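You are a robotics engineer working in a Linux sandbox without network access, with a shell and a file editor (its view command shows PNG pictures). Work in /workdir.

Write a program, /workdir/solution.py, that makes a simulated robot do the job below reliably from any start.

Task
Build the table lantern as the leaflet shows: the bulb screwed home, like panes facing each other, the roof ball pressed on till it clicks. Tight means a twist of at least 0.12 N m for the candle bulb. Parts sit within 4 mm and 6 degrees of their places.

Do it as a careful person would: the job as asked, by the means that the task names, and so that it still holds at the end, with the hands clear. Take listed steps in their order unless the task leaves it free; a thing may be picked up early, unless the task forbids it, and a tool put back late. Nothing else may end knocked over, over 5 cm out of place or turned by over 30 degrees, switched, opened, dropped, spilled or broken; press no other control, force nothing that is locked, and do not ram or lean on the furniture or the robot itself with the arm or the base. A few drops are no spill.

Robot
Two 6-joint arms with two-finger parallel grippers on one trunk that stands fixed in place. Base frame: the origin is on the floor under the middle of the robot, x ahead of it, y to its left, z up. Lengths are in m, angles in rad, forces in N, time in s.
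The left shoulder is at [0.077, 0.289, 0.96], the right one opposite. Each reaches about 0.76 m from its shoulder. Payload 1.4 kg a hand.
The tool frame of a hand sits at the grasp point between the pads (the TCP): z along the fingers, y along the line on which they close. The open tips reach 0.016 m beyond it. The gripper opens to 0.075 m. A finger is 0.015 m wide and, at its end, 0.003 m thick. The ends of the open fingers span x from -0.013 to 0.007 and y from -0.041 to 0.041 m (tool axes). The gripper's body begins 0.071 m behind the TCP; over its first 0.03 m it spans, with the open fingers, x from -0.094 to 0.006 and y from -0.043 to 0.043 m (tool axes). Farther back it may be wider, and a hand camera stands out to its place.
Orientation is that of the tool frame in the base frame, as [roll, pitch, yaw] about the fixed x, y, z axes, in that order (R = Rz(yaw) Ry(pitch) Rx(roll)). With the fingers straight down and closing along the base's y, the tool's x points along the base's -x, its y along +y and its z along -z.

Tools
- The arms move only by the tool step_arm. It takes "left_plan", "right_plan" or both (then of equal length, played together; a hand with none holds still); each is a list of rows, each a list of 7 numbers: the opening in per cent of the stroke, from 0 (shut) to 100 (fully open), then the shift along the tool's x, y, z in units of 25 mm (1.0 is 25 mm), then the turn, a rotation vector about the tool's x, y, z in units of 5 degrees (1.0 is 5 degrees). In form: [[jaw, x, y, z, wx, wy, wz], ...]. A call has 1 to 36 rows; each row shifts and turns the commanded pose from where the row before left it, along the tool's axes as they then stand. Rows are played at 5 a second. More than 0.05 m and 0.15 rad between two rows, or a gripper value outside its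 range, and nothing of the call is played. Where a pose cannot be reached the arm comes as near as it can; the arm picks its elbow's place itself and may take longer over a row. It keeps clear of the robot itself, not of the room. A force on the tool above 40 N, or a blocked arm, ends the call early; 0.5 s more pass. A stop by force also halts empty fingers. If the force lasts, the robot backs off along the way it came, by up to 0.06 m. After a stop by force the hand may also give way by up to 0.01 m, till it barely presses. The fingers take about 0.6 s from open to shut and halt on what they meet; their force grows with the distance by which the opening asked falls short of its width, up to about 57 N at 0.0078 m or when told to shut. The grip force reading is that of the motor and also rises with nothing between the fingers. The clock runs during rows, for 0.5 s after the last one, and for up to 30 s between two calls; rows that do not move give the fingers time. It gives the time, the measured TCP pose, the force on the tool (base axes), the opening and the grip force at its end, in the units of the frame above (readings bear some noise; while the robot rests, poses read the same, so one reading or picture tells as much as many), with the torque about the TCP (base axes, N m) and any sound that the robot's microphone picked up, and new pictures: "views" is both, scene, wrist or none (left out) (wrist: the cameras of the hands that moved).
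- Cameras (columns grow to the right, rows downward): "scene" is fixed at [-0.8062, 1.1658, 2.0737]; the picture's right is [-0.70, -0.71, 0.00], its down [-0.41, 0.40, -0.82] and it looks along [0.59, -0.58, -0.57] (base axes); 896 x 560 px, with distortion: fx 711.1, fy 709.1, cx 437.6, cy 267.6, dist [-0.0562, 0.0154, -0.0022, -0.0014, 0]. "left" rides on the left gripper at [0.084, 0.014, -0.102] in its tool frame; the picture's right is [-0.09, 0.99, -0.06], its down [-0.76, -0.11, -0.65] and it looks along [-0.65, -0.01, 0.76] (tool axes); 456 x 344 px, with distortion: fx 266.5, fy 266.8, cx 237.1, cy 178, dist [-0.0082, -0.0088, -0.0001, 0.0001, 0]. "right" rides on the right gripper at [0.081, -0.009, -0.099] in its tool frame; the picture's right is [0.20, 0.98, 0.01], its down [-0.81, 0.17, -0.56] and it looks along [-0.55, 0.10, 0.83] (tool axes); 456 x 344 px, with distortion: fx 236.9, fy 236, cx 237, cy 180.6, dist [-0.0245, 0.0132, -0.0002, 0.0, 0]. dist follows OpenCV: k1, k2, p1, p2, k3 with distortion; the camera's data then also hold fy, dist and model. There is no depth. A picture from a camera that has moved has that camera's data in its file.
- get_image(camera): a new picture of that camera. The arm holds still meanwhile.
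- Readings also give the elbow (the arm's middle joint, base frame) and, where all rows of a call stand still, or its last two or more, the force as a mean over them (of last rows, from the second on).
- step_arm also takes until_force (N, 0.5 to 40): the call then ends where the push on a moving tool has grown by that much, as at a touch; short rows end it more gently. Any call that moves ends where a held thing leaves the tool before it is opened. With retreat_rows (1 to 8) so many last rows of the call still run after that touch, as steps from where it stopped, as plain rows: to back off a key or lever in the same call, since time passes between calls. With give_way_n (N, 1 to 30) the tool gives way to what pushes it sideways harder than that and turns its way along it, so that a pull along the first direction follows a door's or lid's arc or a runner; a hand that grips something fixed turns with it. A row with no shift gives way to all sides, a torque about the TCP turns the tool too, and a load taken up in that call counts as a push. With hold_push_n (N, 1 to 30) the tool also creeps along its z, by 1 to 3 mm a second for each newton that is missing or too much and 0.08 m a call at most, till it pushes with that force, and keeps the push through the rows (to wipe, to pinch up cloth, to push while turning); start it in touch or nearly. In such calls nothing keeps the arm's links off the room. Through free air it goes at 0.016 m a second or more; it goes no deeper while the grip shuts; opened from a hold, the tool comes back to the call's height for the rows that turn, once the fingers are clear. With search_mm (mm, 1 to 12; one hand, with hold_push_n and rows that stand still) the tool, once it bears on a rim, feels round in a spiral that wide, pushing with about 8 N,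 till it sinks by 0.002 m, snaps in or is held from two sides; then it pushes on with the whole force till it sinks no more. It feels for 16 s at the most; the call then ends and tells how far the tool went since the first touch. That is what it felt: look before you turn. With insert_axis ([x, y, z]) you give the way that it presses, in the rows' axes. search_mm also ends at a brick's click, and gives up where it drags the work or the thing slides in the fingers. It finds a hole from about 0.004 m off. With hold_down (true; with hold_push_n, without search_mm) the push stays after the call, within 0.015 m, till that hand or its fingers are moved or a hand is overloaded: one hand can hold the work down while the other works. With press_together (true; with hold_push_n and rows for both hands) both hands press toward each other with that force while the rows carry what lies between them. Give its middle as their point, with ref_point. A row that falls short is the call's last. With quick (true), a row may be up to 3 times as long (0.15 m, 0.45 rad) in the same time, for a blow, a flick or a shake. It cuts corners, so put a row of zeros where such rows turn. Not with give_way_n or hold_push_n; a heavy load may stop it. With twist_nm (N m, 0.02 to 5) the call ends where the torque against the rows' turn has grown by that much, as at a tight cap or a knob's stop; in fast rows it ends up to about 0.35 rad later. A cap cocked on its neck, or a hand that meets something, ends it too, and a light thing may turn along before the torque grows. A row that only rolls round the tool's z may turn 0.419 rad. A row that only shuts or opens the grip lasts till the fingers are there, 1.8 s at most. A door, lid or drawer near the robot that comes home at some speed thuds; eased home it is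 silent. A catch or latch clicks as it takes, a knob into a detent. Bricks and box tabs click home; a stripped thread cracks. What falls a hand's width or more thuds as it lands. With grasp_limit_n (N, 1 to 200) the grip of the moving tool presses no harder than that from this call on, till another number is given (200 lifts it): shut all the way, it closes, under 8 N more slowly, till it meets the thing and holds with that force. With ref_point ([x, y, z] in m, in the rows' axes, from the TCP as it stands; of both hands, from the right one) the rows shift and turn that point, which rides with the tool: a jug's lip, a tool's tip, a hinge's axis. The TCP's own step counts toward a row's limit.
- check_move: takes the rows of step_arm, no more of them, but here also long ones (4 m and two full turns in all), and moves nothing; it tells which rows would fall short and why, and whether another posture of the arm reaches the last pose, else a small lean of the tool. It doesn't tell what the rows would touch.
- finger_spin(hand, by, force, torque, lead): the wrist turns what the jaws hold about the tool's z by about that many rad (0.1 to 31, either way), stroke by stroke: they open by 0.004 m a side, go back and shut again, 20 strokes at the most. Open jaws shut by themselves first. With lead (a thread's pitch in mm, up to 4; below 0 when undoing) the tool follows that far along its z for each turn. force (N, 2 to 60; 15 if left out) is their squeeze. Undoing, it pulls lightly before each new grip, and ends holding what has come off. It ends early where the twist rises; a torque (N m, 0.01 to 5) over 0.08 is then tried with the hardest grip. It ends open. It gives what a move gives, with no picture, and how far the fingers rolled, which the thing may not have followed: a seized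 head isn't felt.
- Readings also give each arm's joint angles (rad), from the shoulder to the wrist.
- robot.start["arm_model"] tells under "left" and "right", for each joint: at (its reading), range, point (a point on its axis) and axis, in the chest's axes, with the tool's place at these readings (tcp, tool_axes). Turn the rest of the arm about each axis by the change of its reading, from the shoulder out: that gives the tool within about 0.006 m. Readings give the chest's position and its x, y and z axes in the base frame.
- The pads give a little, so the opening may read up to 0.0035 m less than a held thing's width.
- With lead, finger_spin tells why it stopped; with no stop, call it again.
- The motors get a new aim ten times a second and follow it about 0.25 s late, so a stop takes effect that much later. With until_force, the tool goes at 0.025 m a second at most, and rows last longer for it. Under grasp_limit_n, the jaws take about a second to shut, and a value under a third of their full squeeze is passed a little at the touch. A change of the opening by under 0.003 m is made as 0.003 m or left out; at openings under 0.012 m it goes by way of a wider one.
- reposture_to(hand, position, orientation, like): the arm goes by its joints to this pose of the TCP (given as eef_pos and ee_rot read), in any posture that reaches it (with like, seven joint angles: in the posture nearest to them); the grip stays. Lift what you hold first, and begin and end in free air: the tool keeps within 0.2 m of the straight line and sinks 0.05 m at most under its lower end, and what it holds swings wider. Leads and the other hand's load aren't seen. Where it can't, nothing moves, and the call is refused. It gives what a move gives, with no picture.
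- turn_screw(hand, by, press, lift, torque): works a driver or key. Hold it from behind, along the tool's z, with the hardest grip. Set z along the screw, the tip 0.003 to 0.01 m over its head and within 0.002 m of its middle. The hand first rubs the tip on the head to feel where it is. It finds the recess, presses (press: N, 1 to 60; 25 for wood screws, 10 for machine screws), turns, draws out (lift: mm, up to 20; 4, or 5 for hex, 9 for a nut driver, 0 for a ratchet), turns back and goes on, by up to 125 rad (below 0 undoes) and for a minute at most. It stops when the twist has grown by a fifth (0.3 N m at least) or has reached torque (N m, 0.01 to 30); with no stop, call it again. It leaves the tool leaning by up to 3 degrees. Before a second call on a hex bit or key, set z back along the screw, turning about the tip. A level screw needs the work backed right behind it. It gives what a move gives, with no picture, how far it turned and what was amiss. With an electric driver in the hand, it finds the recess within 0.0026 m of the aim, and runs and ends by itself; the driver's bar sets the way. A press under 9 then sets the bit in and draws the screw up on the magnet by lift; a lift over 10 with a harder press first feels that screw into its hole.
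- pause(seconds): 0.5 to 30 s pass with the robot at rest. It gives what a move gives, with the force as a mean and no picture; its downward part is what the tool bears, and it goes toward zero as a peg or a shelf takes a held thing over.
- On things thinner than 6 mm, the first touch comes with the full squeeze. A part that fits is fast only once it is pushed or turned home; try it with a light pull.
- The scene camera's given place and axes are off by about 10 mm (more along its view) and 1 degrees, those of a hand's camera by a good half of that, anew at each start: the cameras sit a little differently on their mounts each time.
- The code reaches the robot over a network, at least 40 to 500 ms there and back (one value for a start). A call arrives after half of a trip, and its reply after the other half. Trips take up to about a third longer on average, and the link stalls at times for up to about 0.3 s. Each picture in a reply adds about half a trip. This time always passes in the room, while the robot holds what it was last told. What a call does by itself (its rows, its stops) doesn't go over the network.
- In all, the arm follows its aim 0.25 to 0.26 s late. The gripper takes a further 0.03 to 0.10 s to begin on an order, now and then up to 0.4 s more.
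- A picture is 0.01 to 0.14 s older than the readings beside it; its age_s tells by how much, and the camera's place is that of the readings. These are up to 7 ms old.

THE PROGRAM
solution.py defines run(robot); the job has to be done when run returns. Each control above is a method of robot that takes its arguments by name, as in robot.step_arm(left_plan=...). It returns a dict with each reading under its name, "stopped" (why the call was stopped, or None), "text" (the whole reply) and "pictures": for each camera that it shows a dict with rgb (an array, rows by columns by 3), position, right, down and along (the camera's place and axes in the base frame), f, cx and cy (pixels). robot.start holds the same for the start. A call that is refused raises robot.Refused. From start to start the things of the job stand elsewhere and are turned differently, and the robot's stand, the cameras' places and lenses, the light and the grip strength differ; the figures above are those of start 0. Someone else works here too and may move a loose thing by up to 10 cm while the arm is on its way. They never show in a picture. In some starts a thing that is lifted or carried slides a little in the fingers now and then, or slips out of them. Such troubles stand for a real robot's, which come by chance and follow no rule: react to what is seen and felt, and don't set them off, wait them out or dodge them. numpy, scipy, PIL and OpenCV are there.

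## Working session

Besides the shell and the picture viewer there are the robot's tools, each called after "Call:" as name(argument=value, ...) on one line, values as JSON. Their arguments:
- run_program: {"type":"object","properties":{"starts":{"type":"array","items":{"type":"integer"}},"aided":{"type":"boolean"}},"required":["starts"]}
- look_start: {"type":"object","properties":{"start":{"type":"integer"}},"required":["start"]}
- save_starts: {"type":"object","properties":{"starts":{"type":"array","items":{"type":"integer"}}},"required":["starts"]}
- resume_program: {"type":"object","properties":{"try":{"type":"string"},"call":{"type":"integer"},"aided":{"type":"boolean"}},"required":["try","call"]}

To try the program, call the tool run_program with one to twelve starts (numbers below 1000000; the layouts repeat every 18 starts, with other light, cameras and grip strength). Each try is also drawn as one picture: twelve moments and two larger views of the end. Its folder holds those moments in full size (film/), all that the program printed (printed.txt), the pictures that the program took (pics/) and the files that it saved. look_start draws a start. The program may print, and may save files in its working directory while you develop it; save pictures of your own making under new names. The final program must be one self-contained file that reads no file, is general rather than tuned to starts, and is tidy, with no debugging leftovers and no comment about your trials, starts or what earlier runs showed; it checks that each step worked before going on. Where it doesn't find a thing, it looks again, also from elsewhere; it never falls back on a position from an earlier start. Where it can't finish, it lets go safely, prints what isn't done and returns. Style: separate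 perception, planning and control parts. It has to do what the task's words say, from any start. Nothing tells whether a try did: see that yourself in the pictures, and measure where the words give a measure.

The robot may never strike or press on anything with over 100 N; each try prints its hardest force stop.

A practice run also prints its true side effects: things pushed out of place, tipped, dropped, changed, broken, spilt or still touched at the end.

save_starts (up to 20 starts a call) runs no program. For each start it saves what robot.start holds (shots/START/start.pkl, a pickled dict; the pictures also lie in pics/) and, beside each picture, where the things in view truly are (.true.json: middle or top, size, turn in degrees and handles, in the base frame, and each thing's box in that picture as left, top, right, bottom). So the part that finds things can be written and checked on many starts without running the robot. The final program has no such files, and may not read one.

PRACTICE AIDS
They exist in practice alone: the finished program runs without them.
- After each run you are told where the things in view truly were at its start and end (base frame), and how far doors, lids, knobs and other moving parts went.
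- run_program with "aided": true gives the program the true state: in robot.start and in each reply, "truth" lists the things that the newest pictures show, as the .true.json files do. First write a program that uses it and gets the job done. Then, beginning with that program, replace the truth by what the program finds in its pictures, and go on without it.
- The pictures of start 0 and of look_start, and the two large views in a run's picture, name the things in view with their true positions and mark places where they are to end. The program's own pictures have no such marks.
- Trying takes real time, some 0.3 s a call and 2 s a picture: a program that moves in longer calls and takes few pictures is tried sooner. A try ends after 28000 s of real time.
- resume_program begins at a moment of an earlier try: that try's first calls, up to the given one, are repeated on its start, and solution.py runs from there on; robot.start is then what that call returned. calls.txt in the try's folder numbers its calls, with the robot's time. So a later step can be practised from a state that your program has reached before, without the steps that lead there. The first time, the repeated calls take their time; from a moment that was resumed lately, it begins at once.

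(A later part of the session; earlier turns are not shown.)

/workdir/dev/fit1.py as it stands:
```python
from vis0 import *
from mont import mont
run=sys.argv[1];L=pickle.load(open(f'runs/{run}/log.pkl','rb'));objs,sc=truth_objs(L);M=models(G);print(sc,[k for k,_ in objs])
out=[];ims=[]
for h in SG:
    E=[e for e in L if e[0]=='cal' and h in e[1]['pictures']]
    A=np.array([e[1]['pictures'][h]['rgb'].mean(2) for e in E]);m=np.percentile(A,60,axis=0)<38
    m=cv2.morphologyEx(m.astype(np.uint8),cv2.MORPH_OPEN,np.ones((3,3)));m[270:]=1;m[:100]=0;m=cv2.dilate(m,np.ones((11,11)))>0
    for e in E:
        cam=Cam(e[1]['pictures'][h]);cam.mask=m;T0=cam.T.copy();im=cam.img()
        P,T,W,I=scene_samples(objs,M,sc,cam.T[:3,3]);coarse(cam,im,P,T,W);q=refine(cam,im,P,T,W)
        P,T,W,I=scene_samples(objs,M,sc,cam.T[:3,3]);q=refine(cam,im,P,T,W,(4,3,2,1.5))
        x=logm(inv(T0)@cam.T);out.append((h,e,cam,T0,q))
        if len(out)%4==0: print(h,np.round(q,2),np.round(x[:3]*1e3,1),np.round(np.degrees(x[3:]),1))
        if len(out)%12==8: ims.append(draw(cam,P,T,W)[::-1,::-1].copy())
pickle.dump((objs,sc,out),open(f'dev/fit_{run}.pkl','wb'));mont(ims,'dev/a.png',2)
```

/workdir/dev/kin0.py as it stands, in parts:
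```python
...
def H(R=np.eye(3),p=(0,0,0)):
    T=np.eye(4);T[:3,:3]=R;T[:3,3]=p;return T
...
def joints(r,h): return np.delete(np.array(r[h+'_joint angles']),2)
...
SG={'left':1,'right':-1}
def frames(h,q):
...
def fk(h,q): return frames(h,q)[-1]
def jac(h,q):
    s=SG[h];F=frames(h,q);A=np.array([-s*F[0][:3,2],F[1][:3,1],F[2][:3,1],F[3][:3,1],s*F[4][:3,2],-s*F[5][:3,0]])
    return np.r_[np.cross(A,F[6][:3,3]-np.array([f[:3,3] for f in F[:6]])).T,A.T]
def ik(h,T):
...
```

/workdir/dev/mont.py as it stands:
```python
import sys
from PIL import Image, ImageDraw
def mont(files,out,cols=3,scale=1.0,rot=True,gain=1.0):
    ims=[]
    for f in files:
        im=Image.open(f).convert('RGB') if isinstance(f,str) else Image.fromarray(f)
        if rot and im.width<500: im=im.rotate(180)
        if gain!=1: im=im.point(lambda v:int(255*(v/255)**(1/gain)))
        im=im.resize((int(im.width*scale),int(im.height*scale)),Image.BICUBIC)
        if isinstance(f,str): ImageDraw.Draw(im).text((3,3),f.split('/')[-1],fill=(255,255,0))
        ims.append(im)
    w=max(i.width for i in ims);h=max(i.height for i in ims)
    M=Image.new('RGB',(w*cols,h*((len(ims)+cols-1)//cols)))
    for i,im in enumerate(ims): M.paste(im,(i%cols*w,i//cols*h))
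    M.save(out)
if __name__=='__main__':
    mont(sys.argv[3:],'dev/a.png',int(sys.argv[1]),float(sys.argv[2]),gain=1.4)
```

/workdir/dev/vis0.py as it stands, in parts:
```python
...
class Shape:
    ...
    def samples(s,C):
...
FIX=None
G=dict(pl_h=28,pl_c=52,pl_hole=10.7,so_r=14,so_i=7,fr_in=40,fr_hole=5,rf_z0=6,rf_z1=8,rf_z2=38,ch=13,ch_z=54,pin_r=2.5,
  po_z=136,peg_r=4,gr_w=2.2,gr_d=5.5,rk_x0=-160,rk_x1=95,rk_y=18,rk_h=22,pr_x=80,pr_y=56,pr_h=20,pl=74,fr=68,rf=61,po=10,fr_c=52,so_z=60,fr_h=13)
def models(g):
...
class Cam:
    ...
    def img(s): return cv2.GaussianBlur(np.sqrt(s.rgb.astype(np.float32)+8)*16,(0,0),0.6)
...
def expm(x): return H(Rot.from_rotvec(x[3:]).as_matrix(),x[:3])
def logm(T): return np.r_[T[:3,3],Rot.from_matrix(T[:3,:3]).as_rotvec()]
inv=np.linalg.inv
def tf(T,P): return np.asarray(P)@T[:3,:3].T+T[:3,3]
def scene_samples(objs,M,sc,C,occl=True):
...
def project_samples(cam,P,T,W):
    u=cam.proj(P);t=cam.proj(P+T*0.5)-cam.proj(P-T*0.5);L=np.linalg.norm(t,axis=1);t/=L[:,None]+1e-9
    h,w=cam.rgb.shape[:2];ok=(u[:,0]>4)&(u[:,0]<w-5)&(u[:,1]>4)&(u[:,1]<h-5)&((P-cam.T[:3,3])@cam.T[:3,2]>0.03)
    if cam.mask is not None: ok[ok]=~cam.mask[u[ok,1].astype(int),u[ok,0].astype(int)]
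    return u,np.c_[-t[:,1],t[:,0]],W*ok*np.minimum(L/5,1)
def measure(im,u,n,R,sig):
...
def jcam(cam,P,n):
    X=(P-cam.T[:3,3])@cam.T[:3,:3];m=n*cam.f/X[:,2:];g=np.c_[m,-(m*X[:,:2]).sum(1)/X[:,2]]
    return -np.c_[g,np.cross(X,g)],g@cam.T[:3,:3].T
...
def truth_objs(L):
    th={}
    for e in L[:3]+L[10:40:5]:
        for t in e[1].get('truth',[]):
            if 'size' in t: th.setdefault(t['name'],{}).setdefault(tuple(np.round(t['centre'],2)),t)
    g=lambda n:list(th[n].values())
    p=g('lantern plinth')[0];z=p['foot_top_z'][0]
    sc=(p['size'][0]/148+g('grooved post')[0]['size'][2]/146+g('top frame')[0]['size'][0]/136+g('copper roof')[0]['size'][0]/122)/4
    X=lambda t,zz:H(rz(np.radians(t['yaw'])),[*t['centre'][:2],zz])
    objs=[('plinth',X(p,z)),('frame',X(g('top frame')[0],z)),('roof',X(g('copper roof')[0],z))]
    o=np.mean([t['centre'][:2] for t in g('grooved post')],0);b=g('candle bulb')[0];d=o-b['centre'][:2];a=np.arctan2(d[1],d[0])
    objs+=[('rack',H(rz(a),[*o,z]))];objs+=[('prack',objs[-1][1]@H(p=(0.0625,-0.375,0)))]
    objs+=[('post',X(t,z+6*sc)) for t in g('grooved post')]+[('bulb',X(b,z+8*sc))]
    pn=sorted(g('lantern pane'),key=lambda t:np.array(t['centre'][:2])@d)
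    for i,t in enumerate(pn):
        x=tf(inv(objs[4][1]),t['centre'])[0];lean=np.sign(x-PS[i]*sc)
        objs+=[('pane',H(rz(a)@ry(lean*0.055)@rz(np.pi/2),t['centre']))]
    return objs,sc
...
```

View /workdir/dev/a.png

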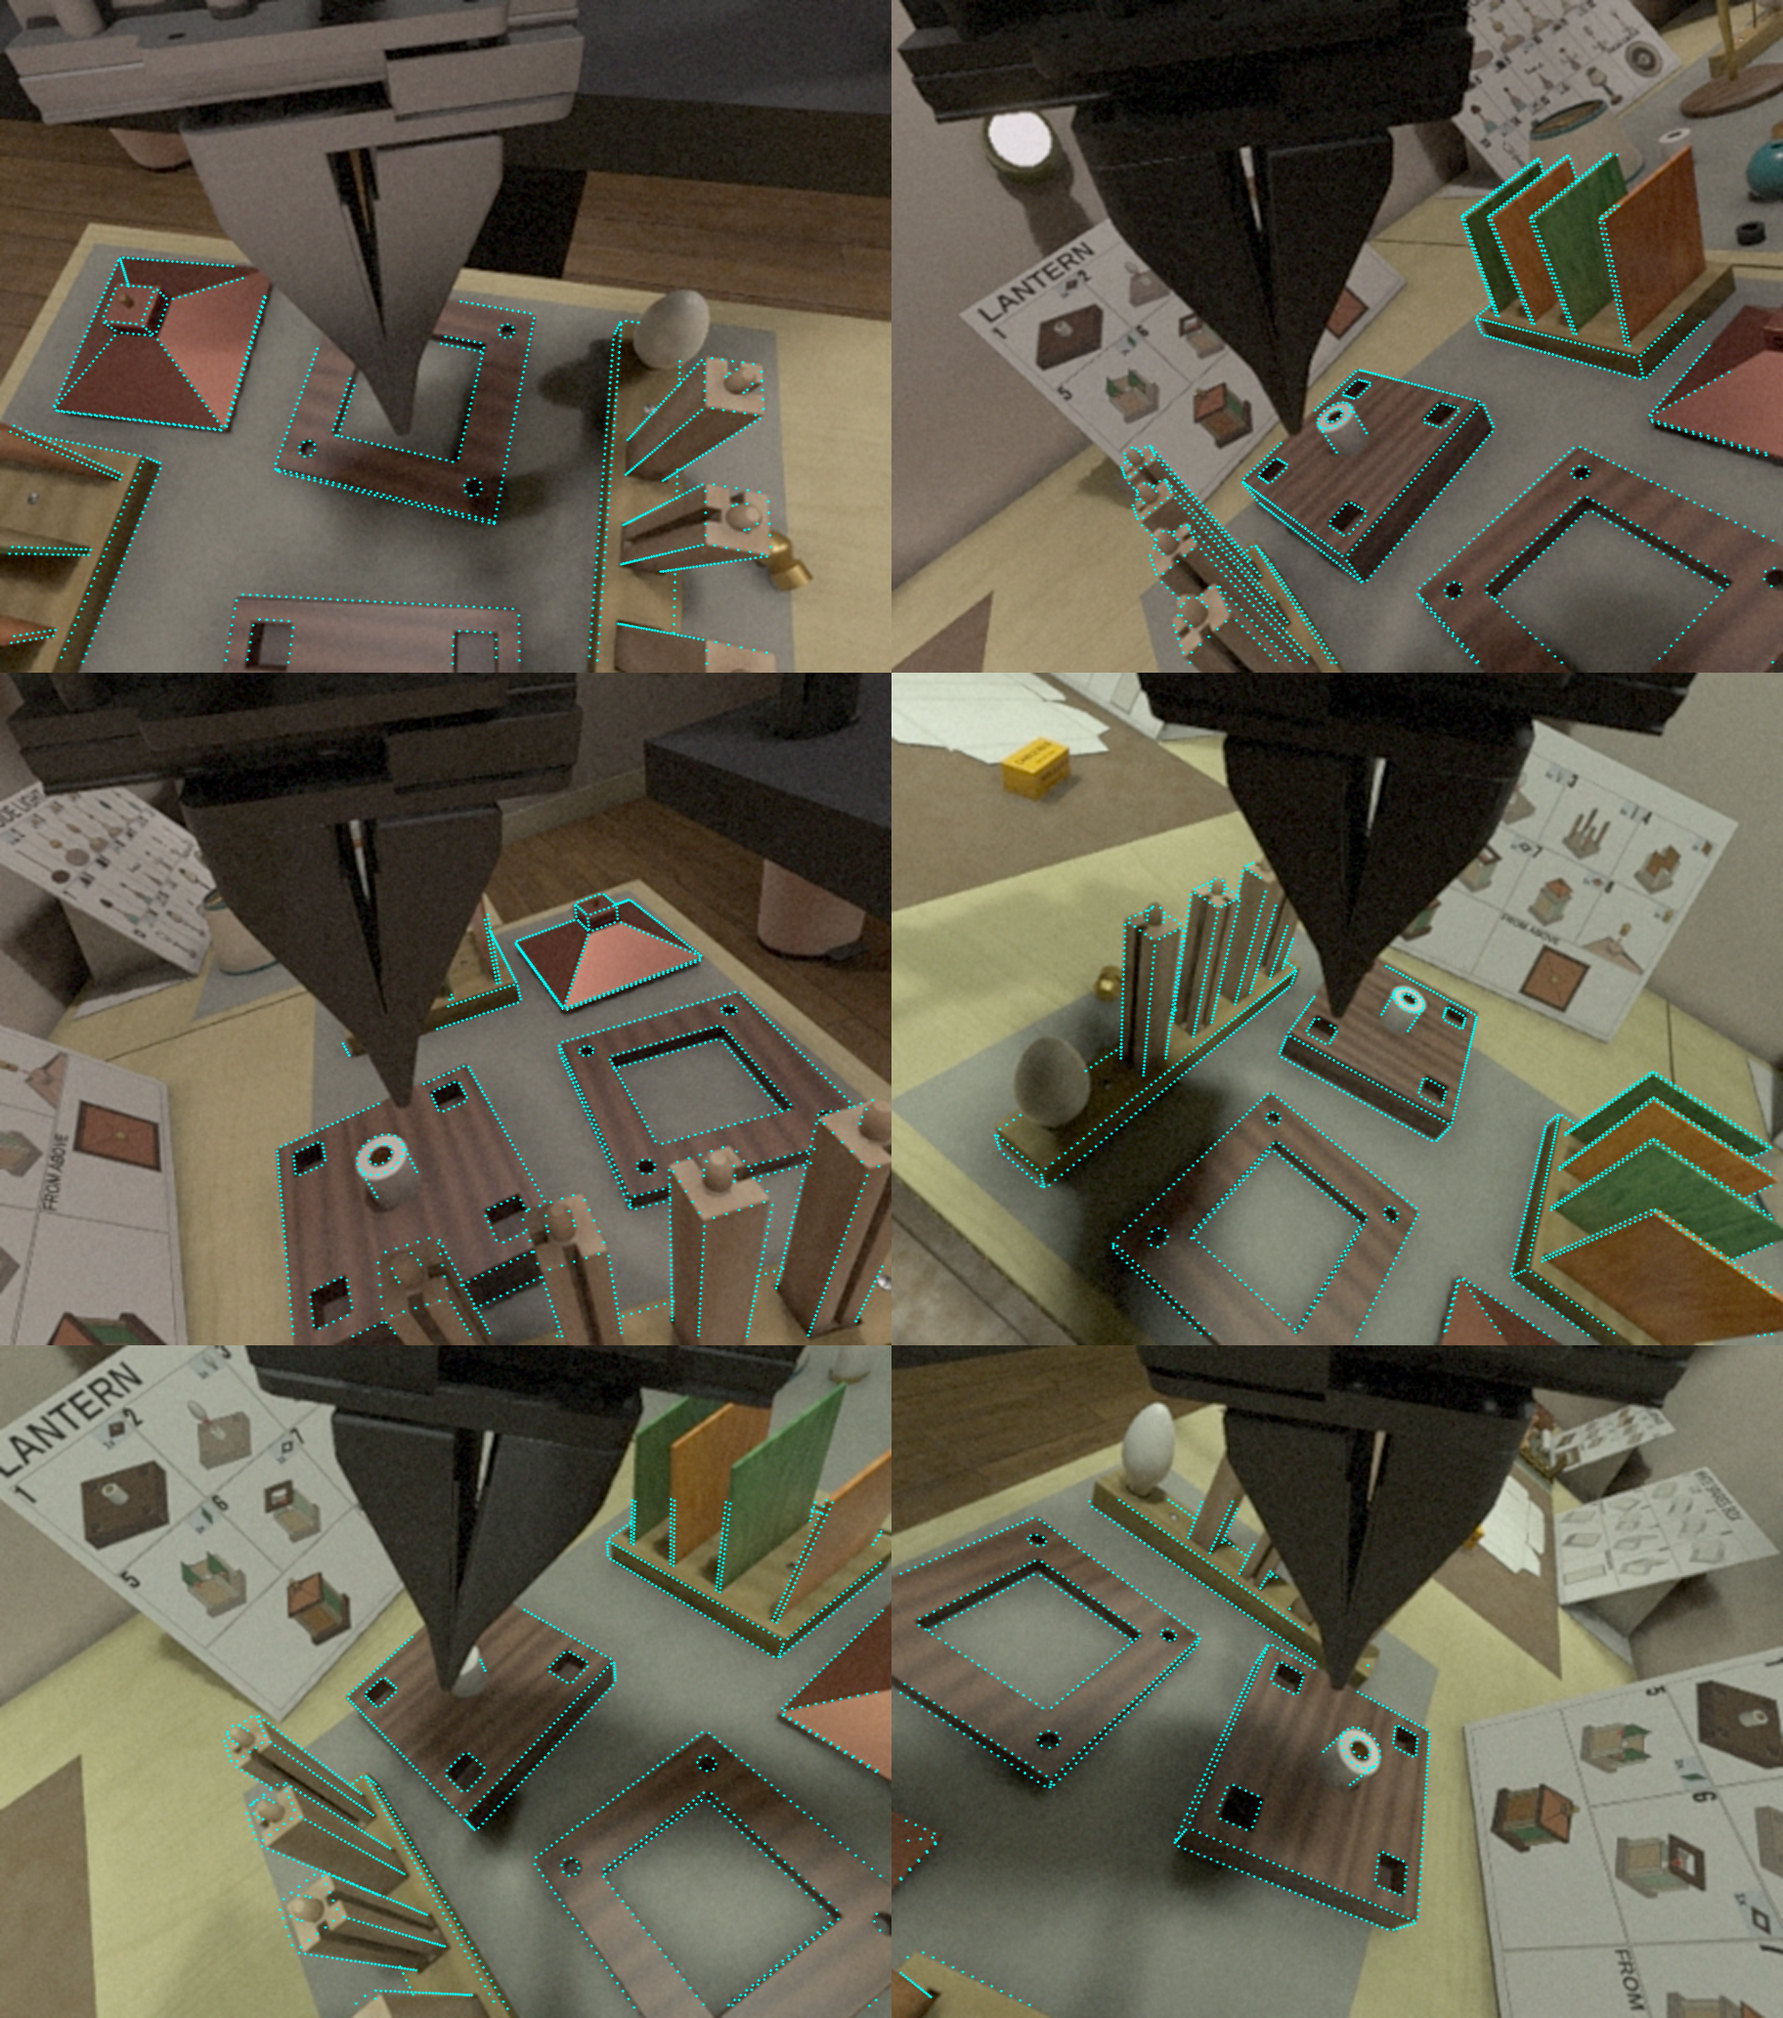

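```bash
cd /workdir; cat > dev/fit2.py <<'E'
import vis0
from vis0 import *
run=sys.argv[1];gam=float(sys.argv[2]);objs,sc,out=pickle.load(open(f'dev/fit_{run}.pkl','rb'))
Cam.img=lambda s: cv2.GaussianBlur((((s.rgb.astype(np.float32)+2)/100)**gam*100/gam),(0,0),0.5)
g=dict(G);keys=[k for k in g if k not in('gr_w','gr_d','pin_r')];objs=[list(o) for o in objs];O0=[o[1].copy() for o in objs]
nG=len(keys);nO=len(objs)*6
for it,sig in enumerate((3,2,2,1.5,1.2,1.2)):
    vis0.FIX={'rec':1,'l':[],'i':0};M=models(g);vis0.FIX['rec']=0;Md=[]
    for k in keys:
        vis0.FIX['i']=0;Md.append(models({**g,k:g[k]+0.01}))
    C0=np.array([50.,70,300]);dep=[[n for n in M if abs(m[n].samples(C0)[0]-M[n].samples(C0)[0]).max()>1e-6] for m in Md]
    A=np.zeros((nG+nO,)*2);b=np.zeros(nG+nO);back=[];se=sw=0
    for h,e,cam,T0,q in out:
        if q[0]<0.4: back.append(None);continue
        C=cam.T[:3,3];P,T,W,I=scene_samples(objs,M,sc,C);u,n,w=project_samples(cam,P,T,W);k=w>0
        d,c=measure(cam.img(),u[k],n[k],int(2*sig+1),sig);Jc,gw=jcam(cam,P[k],n[k]);ww=w[k]*c/(1+(d/(sig*0.5))**2)**2
        J=np.zeros((k.sum(),nG+nO));se+=(w[k]*c*np.exp(-d**2/2/.3**2)).sum();sw+=(w[k]*c).sum()
        for i,(nm,X) in enumerate(objs):
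            m=I[k]==i;J[m,nG+6*i:nG+6*i+6]=np.c_[gw[m],np.cross(P[k][m]-X[:3,3],gw[m])]
            Cl=tf(inv(X),C)/sc;p0=M[nm].samples(Cl)[0]
            for j in range(nG):
                if nm in dep[j]: J[m,j]=(((Md[j][nm].samples(Cl)[0]-p0)[k[I==i]]*sc/0.01@X[:3,:3].T)*gw[m]).sum(1)
        Hc=inv(Jc.T@(Jc*ww[:,None])+np.eye(6)*100);B=Jc.T@(J*ww[:,None]);bc=Jc.T@(ww*d)
        A+=J.T@(J*ww[:,None])-B.T@Hc@B;b+=J.T@(ww*d)-B.T@Hc@bc;back.append((Hc,B,bc))
    for j,k in enumerate(keys): A[j,j]+=1/9;b[j]-=(g[k]-G[k])/9
    for i,(nm,X) in enumerate(objs):
        s=np.array([1e-4,1e-4,1e-6,1e-6,1e-6,2e-3]) if nm in('plinth','frame','roof') else np.array([1e-4,1e-4,1e-6,1e-6,1e-6,2e-3]) if nm=='rack' else np.array([1e-2,1e-3,1e-6,1e-6,1e-6,2e-3]) if nm=='prack' else np.array([2e-4,2e-4,1e-5,.02,.02,.02])
        sl=slice(nG+6*i,nG+6*i+6);A[sl,sl]+=np.diag(1/s**2);b[sl]-=np.r_[X[:3,3]-O0[i][:3,3],Rot.from_matrix(X[:3,:3]@O0[i][:3,:3].T).as_rotvec()]/s**2
    x=np.linalg.solve(A,b)*1.3
    for j,k in enumerate(keys): g[k]+=x[j]
    for i,o in enumerate(objs):
        v=x[nG+6*i:nG+6*i+6];o[1]=H(Rot.from_rotvec(v[3:]).as_matrix()@o[1][:3,:3],o[1][:3,3]+v[:3])
    for (h,e,cam,T0,q),bk in zip(out,back):
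        if bk: cam.T=cam.T@expm(bk[0]@(bk[2]-bk[1]@x))
print(gam,'score',se/sw,sum(b is None for b in back),' '.join(f'{k}={g[k]:.2f}' for k in keys))
if gam==1:
    pickle.dump((objs,sc,out),open(f'dev/fit2_{run}.pkl','wb'))
    for nm,X in objs[4:]:
        v=logm(inv(objs[3 if nm!='pane' else 4][1])@X);print(nm,np.round(v[:3]/sc,1),np.round(np.degrees(Rot.from_rotvec(v[3:]).as_euler('xyz')),1))
E
export OMP_NUM_THREADS=1 OPENBLAS_NUM_THREADS=1
(python dev/fit1.py 004_start10 >/dev/null;  for g in 1 1.5; do python dev/fit2.py 004_start10 $g; done) > dev/o1.txt 2>&1 &
for g in 0.5 1 1.5 2.2; do python dev/fit2.py 004_start3 $g; done; wait; cat dev/o1.txt
```

```text
0.5 score 0.6438820691657932 0 pl_h=30.43 pl_c=51.97 pl_hole=10.32 so_r=15.39 so_i=6.72 fr_in=40.23 fr_hole=4.46 rf_z0=7.89 rf_z1=7.81 rf_z2=38.23 ch=14.87 ch_z=51.80 po_z=133.60 peg_r=3.90 rk_x0=-157.92 rk_x1=95.87 rk_y=19.97 rk_h=22.26 pr_x=77.74 pr_y=54.86 pr_h=22.31 pl=73.71 fr=67.97 rf=61.18 po=9.70 fr_c=52.11 so_z=58.59 fr_h=11.50
1.0 score 0.6761583794196964 0 pl_h=30.83 pl_c=51.95 pl_hole=10.51 so_r=15.26 so_i=6.99 fr_in=40.27 fr_hole=4.66 rf_z0=8.17 rf_z1=8.29 rf_z2=37.99 ch=14.85 ch_z=52.10 po_z=133.94 peg_r=3.96 rk_x0=-157.88 rk_x1=95.32 rk_y=19.95 rk_h=22.68 pr_x=77.80 pr_y=54.86 pr_h=22.78 pl=73.69 fr=67.93 rf=61.23 po=9.74 fr_c=52.05 so_z=58.91 fr_h=11.96
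prack [  55.8 -349.1   -0. ] [-0.  0. -0.]
post [-71.9  -0.2   6. ] [  0.1  -0.1 -90.3]
post [-24.   -0.1   6. ] [-0.  -0.  -0.2]
post [24.3  0.2  6. ] [ -0.1   0.2 179.9]
post [71.9 -0.2  6. ] [ -0.  -0. -90.]
bulb [-135.     0.2    8. ] [ 0.   0.  90.4]
pane [-66.    0.2  63.3] [-3.2  0.2 90.2]
pane [-18.    0.4  63.3] [ 2.6 -0.1 90.4]
pane [24.   0.2 63.3] [ 2.9  0.3 90.3]
pane [60.2  0.2 63.3] [-3.6  0.2 90.7]
1.5 score 0.6962088563750594 0 pl_h=31.17 pl_c=51.94 pl_hole=10.67 so_r=15.13 so_i=7.16 fr_in=40.33 fr_hole=4.84 rf_z0=8.70 rf_z1=8.75 rf_z2=37.88 ch=14.81 ch_z=52.38 po_z=134.27 peg_r=4.01 rk_x0=-157.89 rk_x1=95.08 rk_y=19.93 rk_h=23.06 pr_x=77.86 pr_y=54.89 pr_h=23.16 pl=73.68 fr=67.91 rf=61.21 po=9.77 fr_c=52.00 so_z=59.17 fr_h=12.36
2.2 score 0.7025574636653311 0 pl_h=31.55 pl_c=51.93 pl_hole=10.85 so_r=14.97 so_i=7.33 fr_in=40.42 fr_hole=5.05 rf_z0=9.24 rf_z1=9.26 rf_z2=37.74 ch=14.72 ch_z=52.68 po_z=134.64 peg_r=4.07 rk_x0=-157.90 rk_x1=94.84 rk_y=19.91 rk_h=23.50 pr_x=77.93 pr_y=54.92 pr_h=23.59 pl=73.69 fr=67.91 rf=61.14 po=9.82 fr_c=51.93 so_z=59.45 fr_h=12.79
1.0 score 0.6862910359601484 1 pl_h=31.08 pl_c=51.87 pl_hole=10.55 so_r=15.16 so_i=6.95 fr_in=40.28 fr_hole=4.67 rf_z0=9.55 rf_z1=9.47 rf_z2=38.77 ch=14.66 ch_z=53.34 po_z=133.88 peg_r=3.90 rk_x0=-157.84 rk_x1=99.39 rk_y=19.93 rk_h=22.65 pr_x=80.02 pr_y=54.87 pr_h=23.15 pl=73.60 fr=67.62 rf=60.94 po=9.74 fr_c=51.90 so_z=59.11 fr_h=12.38
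prack [  67.1 -387.7    0. ] [-0.  0. -0.]
post [-72.  -0.   6.] [  0.1   0.1 -90. ]
post [-24.2  -0.1   6. ] [-0.1 -0.  -0.2]
post [23.9  0.2  6. ] [ -0.1   0.2 179.8]
post [71.7 -0.1  6. ] [  0.    0.  -90.5]
bulb [-135.2    0.1    8. ] [ 0.   0.  89.6]
pane [-68.2   0.1  63.1] [-3.   0.  90.3]
pane [-20.6   0.3  63.1] [ 3.1  0.1 90.1]
pane [21.6  0.4 63.1] [ 2.9  0.1 90.1]
pane [57.6  0.2 63.1] [-3.1 -0.1 90.2]
1.5 score 0.7012742756988131 1 pl_h=31.34 pl_c=51.87 pl_hole=10.68 so_r=15.06 so_i=7.09 fr_in=40.38 fr_hole=4.84 rf_z0=9.81 rf_z1=9.76 rf_z2=38.69 ch=14.57 ch_z=53.47 po_z=134.18 peg_r=3.96 rk_x0=-157.87 rk_x1=99.41 rk_y=19.91 rk_h=22.99 pr_x=77.81 pr_y=54.82 pr_h=23.35 pl=73.64 fr=67.55 rf=60.94 po=9.80 fr_c=51.89 so_z=59.30 fr_h=12.72
```

```bash
cd /workdir; export OMP_NUM_THREADS=1 OPENBLAS_NUM_THREADS=1
python - <<'E'
import re
s=open('dev/vis0.py').read()
s=re.sub(r"G=dict\(.*?\)\n",'''G=dict(pl_h=31.6,pl_c=52,pl_hole=10.9,so_r=15,so_i=7.4,fr_in=40.4,fr_hole=5.1,rf_z0=8,rf_z1=10,rf_z2=38.3,ch=14.7,ch_z=53,pin_r=2.5,
  po_z=134.7,peg_r=4,gr_w=2.2,gr_d=5.5,rk_x0=-158,rk_x1=97,rk_y=20,rk_h=23.6,pr_x=78,pr_y=55,pr_h=23.6,pl=73.7,fr=67.8,rf=61,po=9.85,fr_c=52,so_z=59.6,fr_h=12.8)\n''',s,count=1,flags=re.S)
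s=s.replace("H(p=(0.0625,-0.375,0))","H(p=(0.060 if sc>0.001 else 0.065,-0.375,0))")
open('dev/vis0.py','w').write(s)
s=open('dev/fit2.py').read().replace("if gam==1:","if gam==2.2:");open('dev/fit2.py','w').write(s)
E
for r in 004_start3 004_start10; do (python dev/fit1.py $r >/dev/null; python dev/fit2.py $r 2.2 | head -2) & done; wait
cat > dev/err.py <<'E'
from vis0 import *
MASS=[(1,1.47,(0,0,0.13)),(2,0.98,(0.12,0,0.055)),(3,0.47,(0.06,0,0.04)),(4,0.40,(0.03,0,0)),(5,0.7,(0.07,0,-0.01))]
def grav(h,q):
    s=SG[h];F=frames(h,q);A=np.array([-s*F[0][:3,2],F[1][:3,1],F[2][:3,1],F[3][:3,1],s*F[4][:3,2],-s*F[5][:3,0]]);t=np.zeros(6)
    for k,m,c in MASS:
        for j in range(k+1): t[j]+=A[j]@np.cross(tf(F[k],c)-F[j][:3,3],[0,0,-9.81*m])
    return t
def skew(v): return np.array([[0,-v[2],v[1]],[v[2],0,-v[0]],[-v[1],v[0],0]])
def shift(r): return np.block([[np.eye(3),-skew(r)],[np.zeros((3,3)),np.eye(3)]])
def R6(R): return np.kron(np.eye(2),R)
if __name__=='__main__':
  D={}
  for run in ('004_start3','004_start10'):
    objs,sc,out=pickle.load(open(f'dev/fit2_{run}.pkl','rb'))
    for h in SG:
      for variant in ('off','off+grav','off+grav+sgn','off+grav+gain','off+grav+links'):
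        A=[];y=[];Q=[];JJ=[]
        for hh,e,cam,T0,qq in out:
            if hh!=h or qq[0]<0.5: continue
            q=joints(e[1],h);T=fk(h,q);J=shift(T0[:3,3]-T[:3,3])@jac(h,q);g=grav(h,q)
            a=[R6(T[:3,:3]),J];pr=[.005]*3+[.01]*3+[.03]*6
            if 'grav' in variant: a+=[J*g];pr+=[.01,.005,.005,.02,.02,.05]
            if 'sgn' in variant: a+=[J*np.tanh(g/.05)];pr+=[.01]*6
            if 'gain' in variant: a+=[J*(q-[0,0.5,1.5,1,1.57,0])];pr+=[.01]*6
            if 'links' in variant:
                for F in [H(p=(0.06,.3*SG[h],.96))]+frames(h,q)[:5]: a+=[shift(T0[:3,3]-F[:3,3])@R6(F[:3,:3])];pr+=[.002]*3+[.005]*3
            A.append(np.hstack(a));y.append(np.r_[cam.T[:3,3]-T0[:3,3],Rot.from_matrix(cam.T[:3,:3]@T0[:3,:3].T).as_rotvec()]);Q.append(np.r_[q,g]);JJ.append(J)
        A=np.array(A);y=np.array(y);w=1/np.array([.001]*3+[.003]*3);Aw=(A*w[:,None]).reshape(-1,A.shape[2])
        x=np.linalg.solve(Aw.T@Aw+np.diag(1/np.array(pr)**2),Aw.T@(y*w).ravel());r=y-A@x
        print(run,h,variant,len(y),'rms',np.round(r.std(0)*([1e3]*3+[57.3]*3),2),'he',np.round(x[:6]*([1e3]*3+[57.3]*3),1),'off',np.round(x[6:12]*57.3,1),np.round(x[12:24]*57.3,2))
        if variant=='off+grav': D[run,h]=(np.array(Q),np.array([np.linalg.solve(J,v) for J,v in zip(JJ,r)])*57.3);print('   joint res',D[run,h][1].std(0))
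  pickle.dump(D,open('dev/err.pkl','wb'))
E
python dev/err.py
```

```text
2.2 score 0.7161954183366772 1 pl_h=31.56 pl_c=51.93 pl_hole=10.84 so_r=14.97 so_i=7.33 fr_in=40.46 fr_hole=5.06 rf_z0=9.31 rf_z1=9.31 rf_z2=37.76 ch=14.72 ch_z=52.71 po_z=134.63 peg_r=4.07 rk_x0=-157.91 rk_x1=99.85 rk_y=19.92 rk_h=23.51 pr_x=77.93 pr_y=54.93 pr_h=23.61 pl=73.68 fr=67.92 rf=61.16 po=9.82 fr_c=51.94 so_z=59.47 fr_h=12.77
prack [  56.  -349.1   -0. ] [-0.  0. -0.]
2.2 score 0.7195198263435624 0 pl_h=31.72 pl_c=51.87 pl_hole=10.83 so_r=14.93 so_i=7.24 fr_in=40.53 fr_hole=5.05 rf_z0=10.14 rf_z1=10.19 rf_z2=38.66 ch=14.44 ch_z=53.65 po_z=134.52 peg_r=4.03 rk_x0=-157.94 rk_x1=99.43 rk_y=19.87 rk_h=23.41 pr_x=77.70 pr_y=54.73 pr_h=23.69 pl=73.67 fr=67.41 rf=60.94 po=9.87 fr_c=51.90 so_z=59.63 fr_h=13.18
prack [  65.  -387.5    0. ] [-0.  0.  0.]
004_start3 left off 32 rms [1.16 1.91 1.58 0.17 0.27 0.15] he [ 3.9 -4.2 -7.1 -0.1 -0.  -0. ] off [ 1.3 -1.5  2.8 -3.3  1.4  1.2] []
004_start3 left off+grav 32 rms [1.16 1.98 1.   0.23 0.21 0.16] he [ 4.  -4.2 -6.4 -0.1  0.  -0. ] off [ 1.3 -2.3  3.6 -3.3  1.4  1.2] [ 0.    0.08 -0.17  0.3   0.69  2.23]
   joint res [0.2225 0.8527 1.4533 0.8459 0.1807 0.224 ]
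004_start3 left off+grav+sgn 32 rms [1.16 2.   0.99 0.23 0.21 0.16] he [ 4.  -4.2 -6.3 -0.1  0.  -0. ] off [ 1.3 -2.1  3.3 -3.2  1.4  1.2] [ 0.    0.08 -0.18  0.43  0.76  0.16  0.   -0.23  0.37 -0.14 -0.01  0.14]
004_start3 left off+grav+gain 32 rms [1.05 1.57 0.98 0.23 0.22 0.17] he [ 4.  -4.1 -6.2 -0.1  0.  -0. ] off [ 1.2 -1.3  2.7 -2.8  1.4  1.3] [ 0.   -0.03 -0.02 -0.41  0.21  2.14  0.21 -0.2  -1.26 -1.17 -0.28 -0.05]
004_start3 left off+grav+links 32 rms [0.58 0.65 0.39 0.08 0.06 0.12] he [ 3.9 -3.5 -5.3 -0.1 -0.   0.1] off [ 0.3 -0.2 -0.3 -1.8  0.9  0.5] [ 0.    0.03 -0.04  0.26  0.63  0.37 -0.32 -0.12 -0.07  0.19 -0.28 -0.01]
004_start3 right off 36 rms [1.23 1.71 1.81 0.24 0.23 0.21] he [  2.8   8.7 -11.6  -0.   -0.1  -0.3] off [ 0.8 -0.7  2.8 -3.7  0.7 -0.4] []
004_start3 right off+grav 36 rms [1.17 1.77 1.24 0.26 0.24 0.21] he [  2.9   8.7 -10.9  -0.   -0.   -0.3] off [ 0.8 -1.3  4.9 -3.7  0.7 -0.4] [ 0.    0.06 -0.38  0.32  0.01  2.75]
   joint res [0.2548 0.672  1.0486 0.6843 0.2203 0.2199]
004_start3 right off+grav+sgn 36 rms [1.16 1.76 1.23 0.26 0.24 0.21] he [  2.9   8.7 -10.9  -0.   -0.   -0.3] off [ 0.8 -1.2  4.5 -3.4  0.7 -0.4] [ 0.    0.06 -0.41  0.34 -0.14  0.03  0.   -0.13  0.5  -0.37  0.02  0.22]
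004_start3 right off+grav+gain 36 rms [1.21 1.59 1.01 0.25 0.23 0.21] he [  3.    8.5 -11.6  -0.   -0.   -0.3] off [ 0.8  0.1  3.7 -3.2  0.7 -0.4] [ 0.   -0.11 -0.16 -0.83  0.6   0.62  0.02  0.46 -1.03 -1.67  0.35 -0.06]
004_start3 right off+grav+links 36 rms [0.61 0.78 0.37 0.11 0.08 0.14] he [ 2.8  7.4 -5.5 -0.1 -0.  -0.4] off [-0.1  0.5 -0.  -2.4 -0.1 -1.2] [ 0.    0.03  0.01  0.33  0.31  1.11 -0.4   0.09  0.   -0.15 -0.85 -0.  ]
004_start10 left off 36 rms [1.75 2.51 1.7  0.13 0.16 0.13] he [-6.  -6.7 12.9 -0.1 -0.4  0.4] off [-0.4  2.6 -4.8  5.9  1.4 -2.3] []
004_start10 left off+grav 36 rms [1.64 2.39 1.38 0.15 0.15 0.13] he [-5.9 -6.6 13.6 -0.1 -0.3  0.4] off [-0.4  3.1 -6.4  5.7  1.4 -2.2] [ 0.   -0.06  0.26  0.69  0.25  1.35]
   joint res [0.3122 0.6631 1.246  0.7367 0.1387 0.2634]
004_start10 left off+grav+sgn 36 rms [1.64 2.38 1.37 0.15 0.15 0.13] he [-5.9 -6.6 13.6 -0.1 -0.3  0.4] off [-0.4  2.8 -5.9  5.2  1.4 -2.2] [ 0.   -0.06  0.29  0.66  0.64  0.32  0.    0.31 -0.65  0.57 -0.07  0.07]
004_start10 left off+grav+gain 36 rms [0.95 1.58 1.35 0.14 0.16 0.22] he [-6.  -6.6  9.4 -0.1 -0.3  0.4] off [ 0.2  2.6 -4.2  4.3  1.4 -2.2] [ 0.    0.03 -0.    1.52  0.58 -5.97 -1.12  0.38  1.33  1.49 -0.02 -0.02]
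004_start10 left off+grav+links 36 rms [0.6  1.07 0.58 0.08 0.08 0.12] he [-5.5 -6.5  6.3 -0.1 -0.4  0.4] off [ 0.   0.1  0.   2.9  1.1 -1.7] [ 0.    0.02 -0.    0.63  0.12  0.59  0.72 -0.12 -0.02  0.22  0.01 -0.  ]
004_start10 right off 35 rms [1.88 2.76 2.5  0.23 0.26 0.15] he [-4.9  0.4 13.9  0.2 -0.2  0.2] off [-0.7  2.1 -3.6  5.4  1.   1.5] []
004_start10 right off+grav 35 rms [1.74 2.7  2.13 0.26 0.29 0.16] he [-4.9  0.4 14.   0.2 -0.2  0.2] off [-0.7  2.4 -6.5  5.3  1.   1.5] [ 0.   -0.02  0.5   0.2   0.11 -1.77]
   joint res [0.388  0.9514 1.8454 1.274  0.2109 0.3435]
004_start10 right off+grav+sgn 35 rms [1.73 2.69 2.11 0.26 0.29 0.16] he [-4.9  0.4 14.   0.2 -0.2  0.2] off [-0.7  2.1 -6.   4.8  1.   1.5] [ 0.   -0.02  0.53  0.16  0.72 -0.15  0.    0.24 -0.67  0.54 -0.14 -0.1 ]
004_start10 right off+grav+gain 35 rms [1.67 2.1  1.72 0.25 0.3  0.17] he [-4.3  0.9 11.5  0.2 -0.2  0.1] off [-0.3  1.8 -5.3  3.9  1.   1.5] [ 0.    0.08  0.35  1.69  0.69 -4.8  -0.74  0.53  1.67  2.66  0.25 -0.02]
004_start10 right off+grav+links 35 rms [1.31 1.08 0.73 0.12 0.14 0.14] he [-3.6  1.4  8.8  0.2 -0.3  0.2] off [ 0.5 -0.2  0.3  3.4  1.   2.3] [ 0.    0.05 -0.12  0.77  0.15  0.67  0.69 -0.12 -0.1  -0.03 -0.16  0.01]
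```

```bash
cd /workdir; export OMP_NUM_THREADS=1 OPENBLAS_NUM_THREADS=1
cat > dev/err2.py <<'E'
from err import *
ims=[]
for run in ('004_start3','004_start10'):
    objs,sc,out=pickle.load(open(f'dev/fit2_{run}.pkl','rb'))
    for h in SG:
      for variant in ('base','base+grav','base+grav+sgn','base+grav+sgn+len','base+grav+sgn+fr'):
        A=[];y=[];Q=[];JJ=[]
        for hh,e,cam,T0,qq in out:
            if hh!=h or qq[0]<0.5: continue
            q=joints(e[1],h);T=fk(h,q);J=shift(T0[:3,3]-T[:3,3])@jac(h,q);g=grav(h,q)
            a=[R6(T[:3,:3]),J,shift(T0[:3,3]-(0.06,.3*SG[h],.92))];pr=[.005]*3+[.01]*3+[.02]*6+[.005]*3+[.02,.02,1e-6]
            if 'grav' in variant: a+=[J*g];pr+=[.01,.005,.005,.02,.02,.02]
            if 'sgn' in variant: a+=[J*np.tanh(g/.05)];pr+=[1e-6,1e-6,1e-6,.003,.01,.01]
            if 'len' in variant:
                for F in frames(h,q)[:4]: a+=[R6(F[:3,:3])[:,[0,2]]];pr+=[.002]*2
            if 'fr' in variant: a+=[J*(ik(h,e[2][h])-q)/57.3];pr+=[20]*6
            A.append(np.hstack(a));y.append(np.r_[cam.T[:3,3]-T0[:3,3],Rot.from_matrix(cam.T[:3,:3]@T0[:3,:3].T).as_rotvec()]);Q.append(np.r_[q,g]);JJ.append(J)
        A=np.array(A);y=np.array(y);w=1/np.array([.0005]*3+[.002]*3);Aw=(A*w[:,None]).reshape(-1,A.shape[2])
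        x=np.linalg.solve(Aw.T@Aw+np.diag(1/np.array(pr)**2),Aw.T@(y*w).ravel());r=y-A@x;U=[1e3]*3+[57.3]*3
        print(h,variant,'rms',np.round(r.std(0)*U,2),'he',np.round(x[:6]*U,1),'off',np.round(x[6:12]*57.3,1),'base',np.round(x[12:18]*U,1)[:5],np.round(x[18:]*57.3,2))
E
python dev/err2.py
```

```text
left base rms [0.74 0.63 0.44 0.09 0.08 0.12] he [ 4.1 -3.8 -4.5 -0.1 -0.   0. ] off [ 0.4 -0.4 -0.7 -1.4  0.9  0.5] base [-9.8  0.4 -3.2  0.6  0.1] []
left base+grav rms [0.69 0.62 0.35 0.08 0.07 0.12] he [ 4.1 -3.8 -4.5 -0.1 -0.  -0. ] off [ 0.4 -0.8 -0.7 -1.3  0.9  0.5] base [-9.  -0.2 -4.8  0.5 -0.1] [ 0.    0.05 -0.    0.32  0.21  0.55]
left base+grav+sgn rms [0.69 0.62 0.35 0.08 0.08 0.12] he [ 4.1 -3.8 -4.4 -0.1 -0.  -0. ] off [ 0.4 -0.8 -0.7 -1.3  0.9  0.5] base [-8.9 -0.3 -4.8  0.4 -0.1] [ 0.    0.05 -0.01  0.35  0.04  0.03  0.   -0.   -0.   -0.02  0.05  0.06]
left base+grav+sgn+len rms [0.6  0.62 0.34 0.07 0.06 0.12] he [ 4.  -3.7 -5.  -0.1 -0.   0. ] off [ 0.4 -0.2 -0.5 -1.6  0.9  0.5] base [-7.  -2.  -3.2  0.2 -0.4] [ 0.    0.04 -0.02  0.24  0.25  0.03  0.   -0.   -0.    0.01  0.1   0.07 -0.06 -0.03  0.01 -0.07 -0.05 -0.05 -0.1  -0.01]
left base+grav+sgn+fr rms [0.58 0.49 0.34 0.07 0.07 0.08] he [ 4.1 -3.8 -5.  -0.1 -0.  -0. ] off [ 0.4 -0.6 -0.8 -1.3  0.9  0.5] base [-8.9 -0.1 -5.3  0.3 -0.2] [    0.       0.04     0.       0.3     -0.12    -0.       0.      -0.      -0.      -0.       0.07     0.02 -1593.24   -45.42    13.34   -18.23  -378.37  -315.11]
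right base rms [0.63 0.81 0.4  0.12 0.1  0.17] he [ 3.   7.1 -5.5 -0.1 -0.  -0.5] off [-0.3  0.9  0.2 -2.5 -0.3 -1. ] base [-9.5  0.6  1.7 -0.4 -0.9] []
right base+grav rms [0.63 0.82 0.35 0.1  0.08 0.17] he [ 3.   7.1 -4.8 -0.1 -0.  -0.5] off [-0.3  0.8  0.1 -2.3 -0.3 -1. ] base [-8.8  1.3  0.4 -0.2 -1.1] [ 0.    0.03 -0.    0.36  0.59  1.81]
right base+grav+sgn rms [0.63 0.8  0.34 0.1  0.07 0.17] he [ 3.   7.1 -4.6 -0.1 -0.  -0.5] off [-0.3  0.8  0.2 -2.3 -0.3 -1.1] base [-8.7  1.5  0.3 -0.1 -1.2] [ 0.    0.03 -0.02  0.38 -0.28 -0.02  0.    0.    0.   -0.05  0.14  0.24]
right base+grav+sgn+len rms [0.63 0.77 0.33 0.1  0.07 0.17] he [ 3.   7.1 -5.7 -0.1 -0.  -0.5] off [-0.3  0.8 -0.2 -2.1 -0.3 -1. ] base [-7.3  2.4  1.5 -0.1 -1.2] [ 0.    0.03  0.02  0.38 -0.16 -0.02  0.    0.   -0.   -0.05  0.14  0.25 -0.08  0.01  0.04 -0.   -0.01 -0.08  0.1  -0.02]
right base+grav+sgn+fr rms [0.5  0.58 0.34 0.08 0.07 0.1 ] he [ 3.   7.1 -4.5 -0.1 -0.  -0.5] off [-0.3  0.7  0.1 -2.3 -0.3 -1.1] base [-8.6  1.1  0.9 -0.2 -1.2] [    0.       0.03     0.       0.37    -0.32    -0.02     0.       0.       0.      -0.05     0.11     0.15 -1854.97  -147.9   -130.66  -254.38  -561.72  -752.3 ]
left base rms [0.67 0.95 0.64 0.11 0.13 0.12] he [-5.7 -6.2  3.9 -0.1 -0.4  0.5] off [ 0.3 -0.5 -0.1  4.2  1.2 -1.4] base [15.7 -2.7 -6.1  0.4  0. ] []
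left base+grav rms [0.64 0.91 0.56 0.09 0.09 0.12] he [-5.6 -6.1  4.4 -0.1 -0.4  0.6] off [ 0.3 -1.   0.1  4.   1.2 -1.4] base [15.8 -2.9 -6.3  0.4 -0. ] [ 0.    0.05 -0.04  0.61 -0.03  0.72]
left base+grav+sgn rms [0.64 0.91 0.56 0.09 0.09 0.12] he [-5.6 -6.1  4.5 -0.1 -0.4  0.6] off [ 0.3 -1.   0.1  3.9  1.2 -1.4] base [15.7 -2.9 -6.2  0.4  0. ] [ 0.    0.05 -0.04  0.6   0.21  0.02  0.   -0.    0.    0.09 -0.05  0.07]
left base+grav+sgn+len rms [0.57 0.88 0.53 0.08 0.09 0.12] he [-5.7 -6.   3.2 -0.1 -0.3  0.5] off [ 0.3  0.2  0.8  3.   1.3 -1.4] base [18.4 -4.6 -2.2  0.2 -0.3] [ 0.    0.02 -0.11  0.68  0.28  0.03  0.    0.    0.    0.07  0.04  0.1  -0.09 -0.02 -0.02 -0.06 -0.08  0.07  0.   -0.09]
left base+grav+sgn+fr rms [0.42 0.63 0.32 0.07 0.07 0.08] he [-5.8 -6.   3.7 -0.1 -0.4  0.5] off [ 0.3 -0.7  0.6  3.8  1.2 -1.4] base [15.9 -2.7 -6.4  0.3 -0.2] [    0.       0.04    -0.12     0.61     0.13     0.01     0.      -0.       0.       0.09    -0.      -0.06 -1624.76  -275.45     0.15    68.82  -598.69  -594.04]
right base rms [1.41 0.99 0.76 0.16 0.16 0.15] he [-3.6  1.9  8.2  0.1 -0.3  0.5] off [ 0.4  0.  -0.6  4.4  1.   2.3] base [14.6 -3.2 -5.4 -0.3 -0.1] []
right base+grav rms [1.36 0.99 0.72 0.12 0.14 0.15] he [-3.6  2.   8.3  0.2 -0.3  0.5] off [ 0.4 -0.5 -0.5  4.6  1.   2.3] base [15.9 -2.  -8.6 -0.1 -0.4] [ 0.    0.06 -0.05  0.59  0.32  1.26]
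right base+grav+sgn rms [1.36 0.99 0.72 0.12 0.14 0.15] he [-3.5  2.   8.4  0.2 -0.3  0.5] off [ 0.4 -0.5 -0.5  4.6  1.   2.3] base [16.  -2.  -8.6 -0.1 -0.4] [ 0.    0.06 -0.06  0.58  0.27  0.04  0.   -0.   -0.    0.1   0.02  0.11]
right base+grav+sgn+len rms [1.3  0.97 0.7  0.11 0.14 0.15] he [-3.5  2.   7.5  0.1 -0.2  0.5] off [0.4 0.1 1.2 3.5 1.  2.3] base [17.7 -1.  -4.5  0.  -0.5] [ 0.    0.05 -0.3   0.9   0.42  0.03  0.    0.    0.    0.08  0.03  0.1  -0.12 -0.04 -0.04 -0.03  0.14  0.13 -0.   -0.22]
right base+grav+sgn+fr rms [1.28 0.84 0.68 0.1  0.13 0.07] he [-3.6  2.1  8.1  0.2 -0.3  0.5] off [ 0.4 -0.3 -0.7  4.5  1.   2.3] base [16.  -2.1 -8.3  0.  -0.5] [    0.       0.05    -0.01     0.5      0.18     0.05     0.      -0.      -0.       0.1      0.04     0.03 -1551.48  -235.59  -274.85   130.04  -480.17  -707.98]
```

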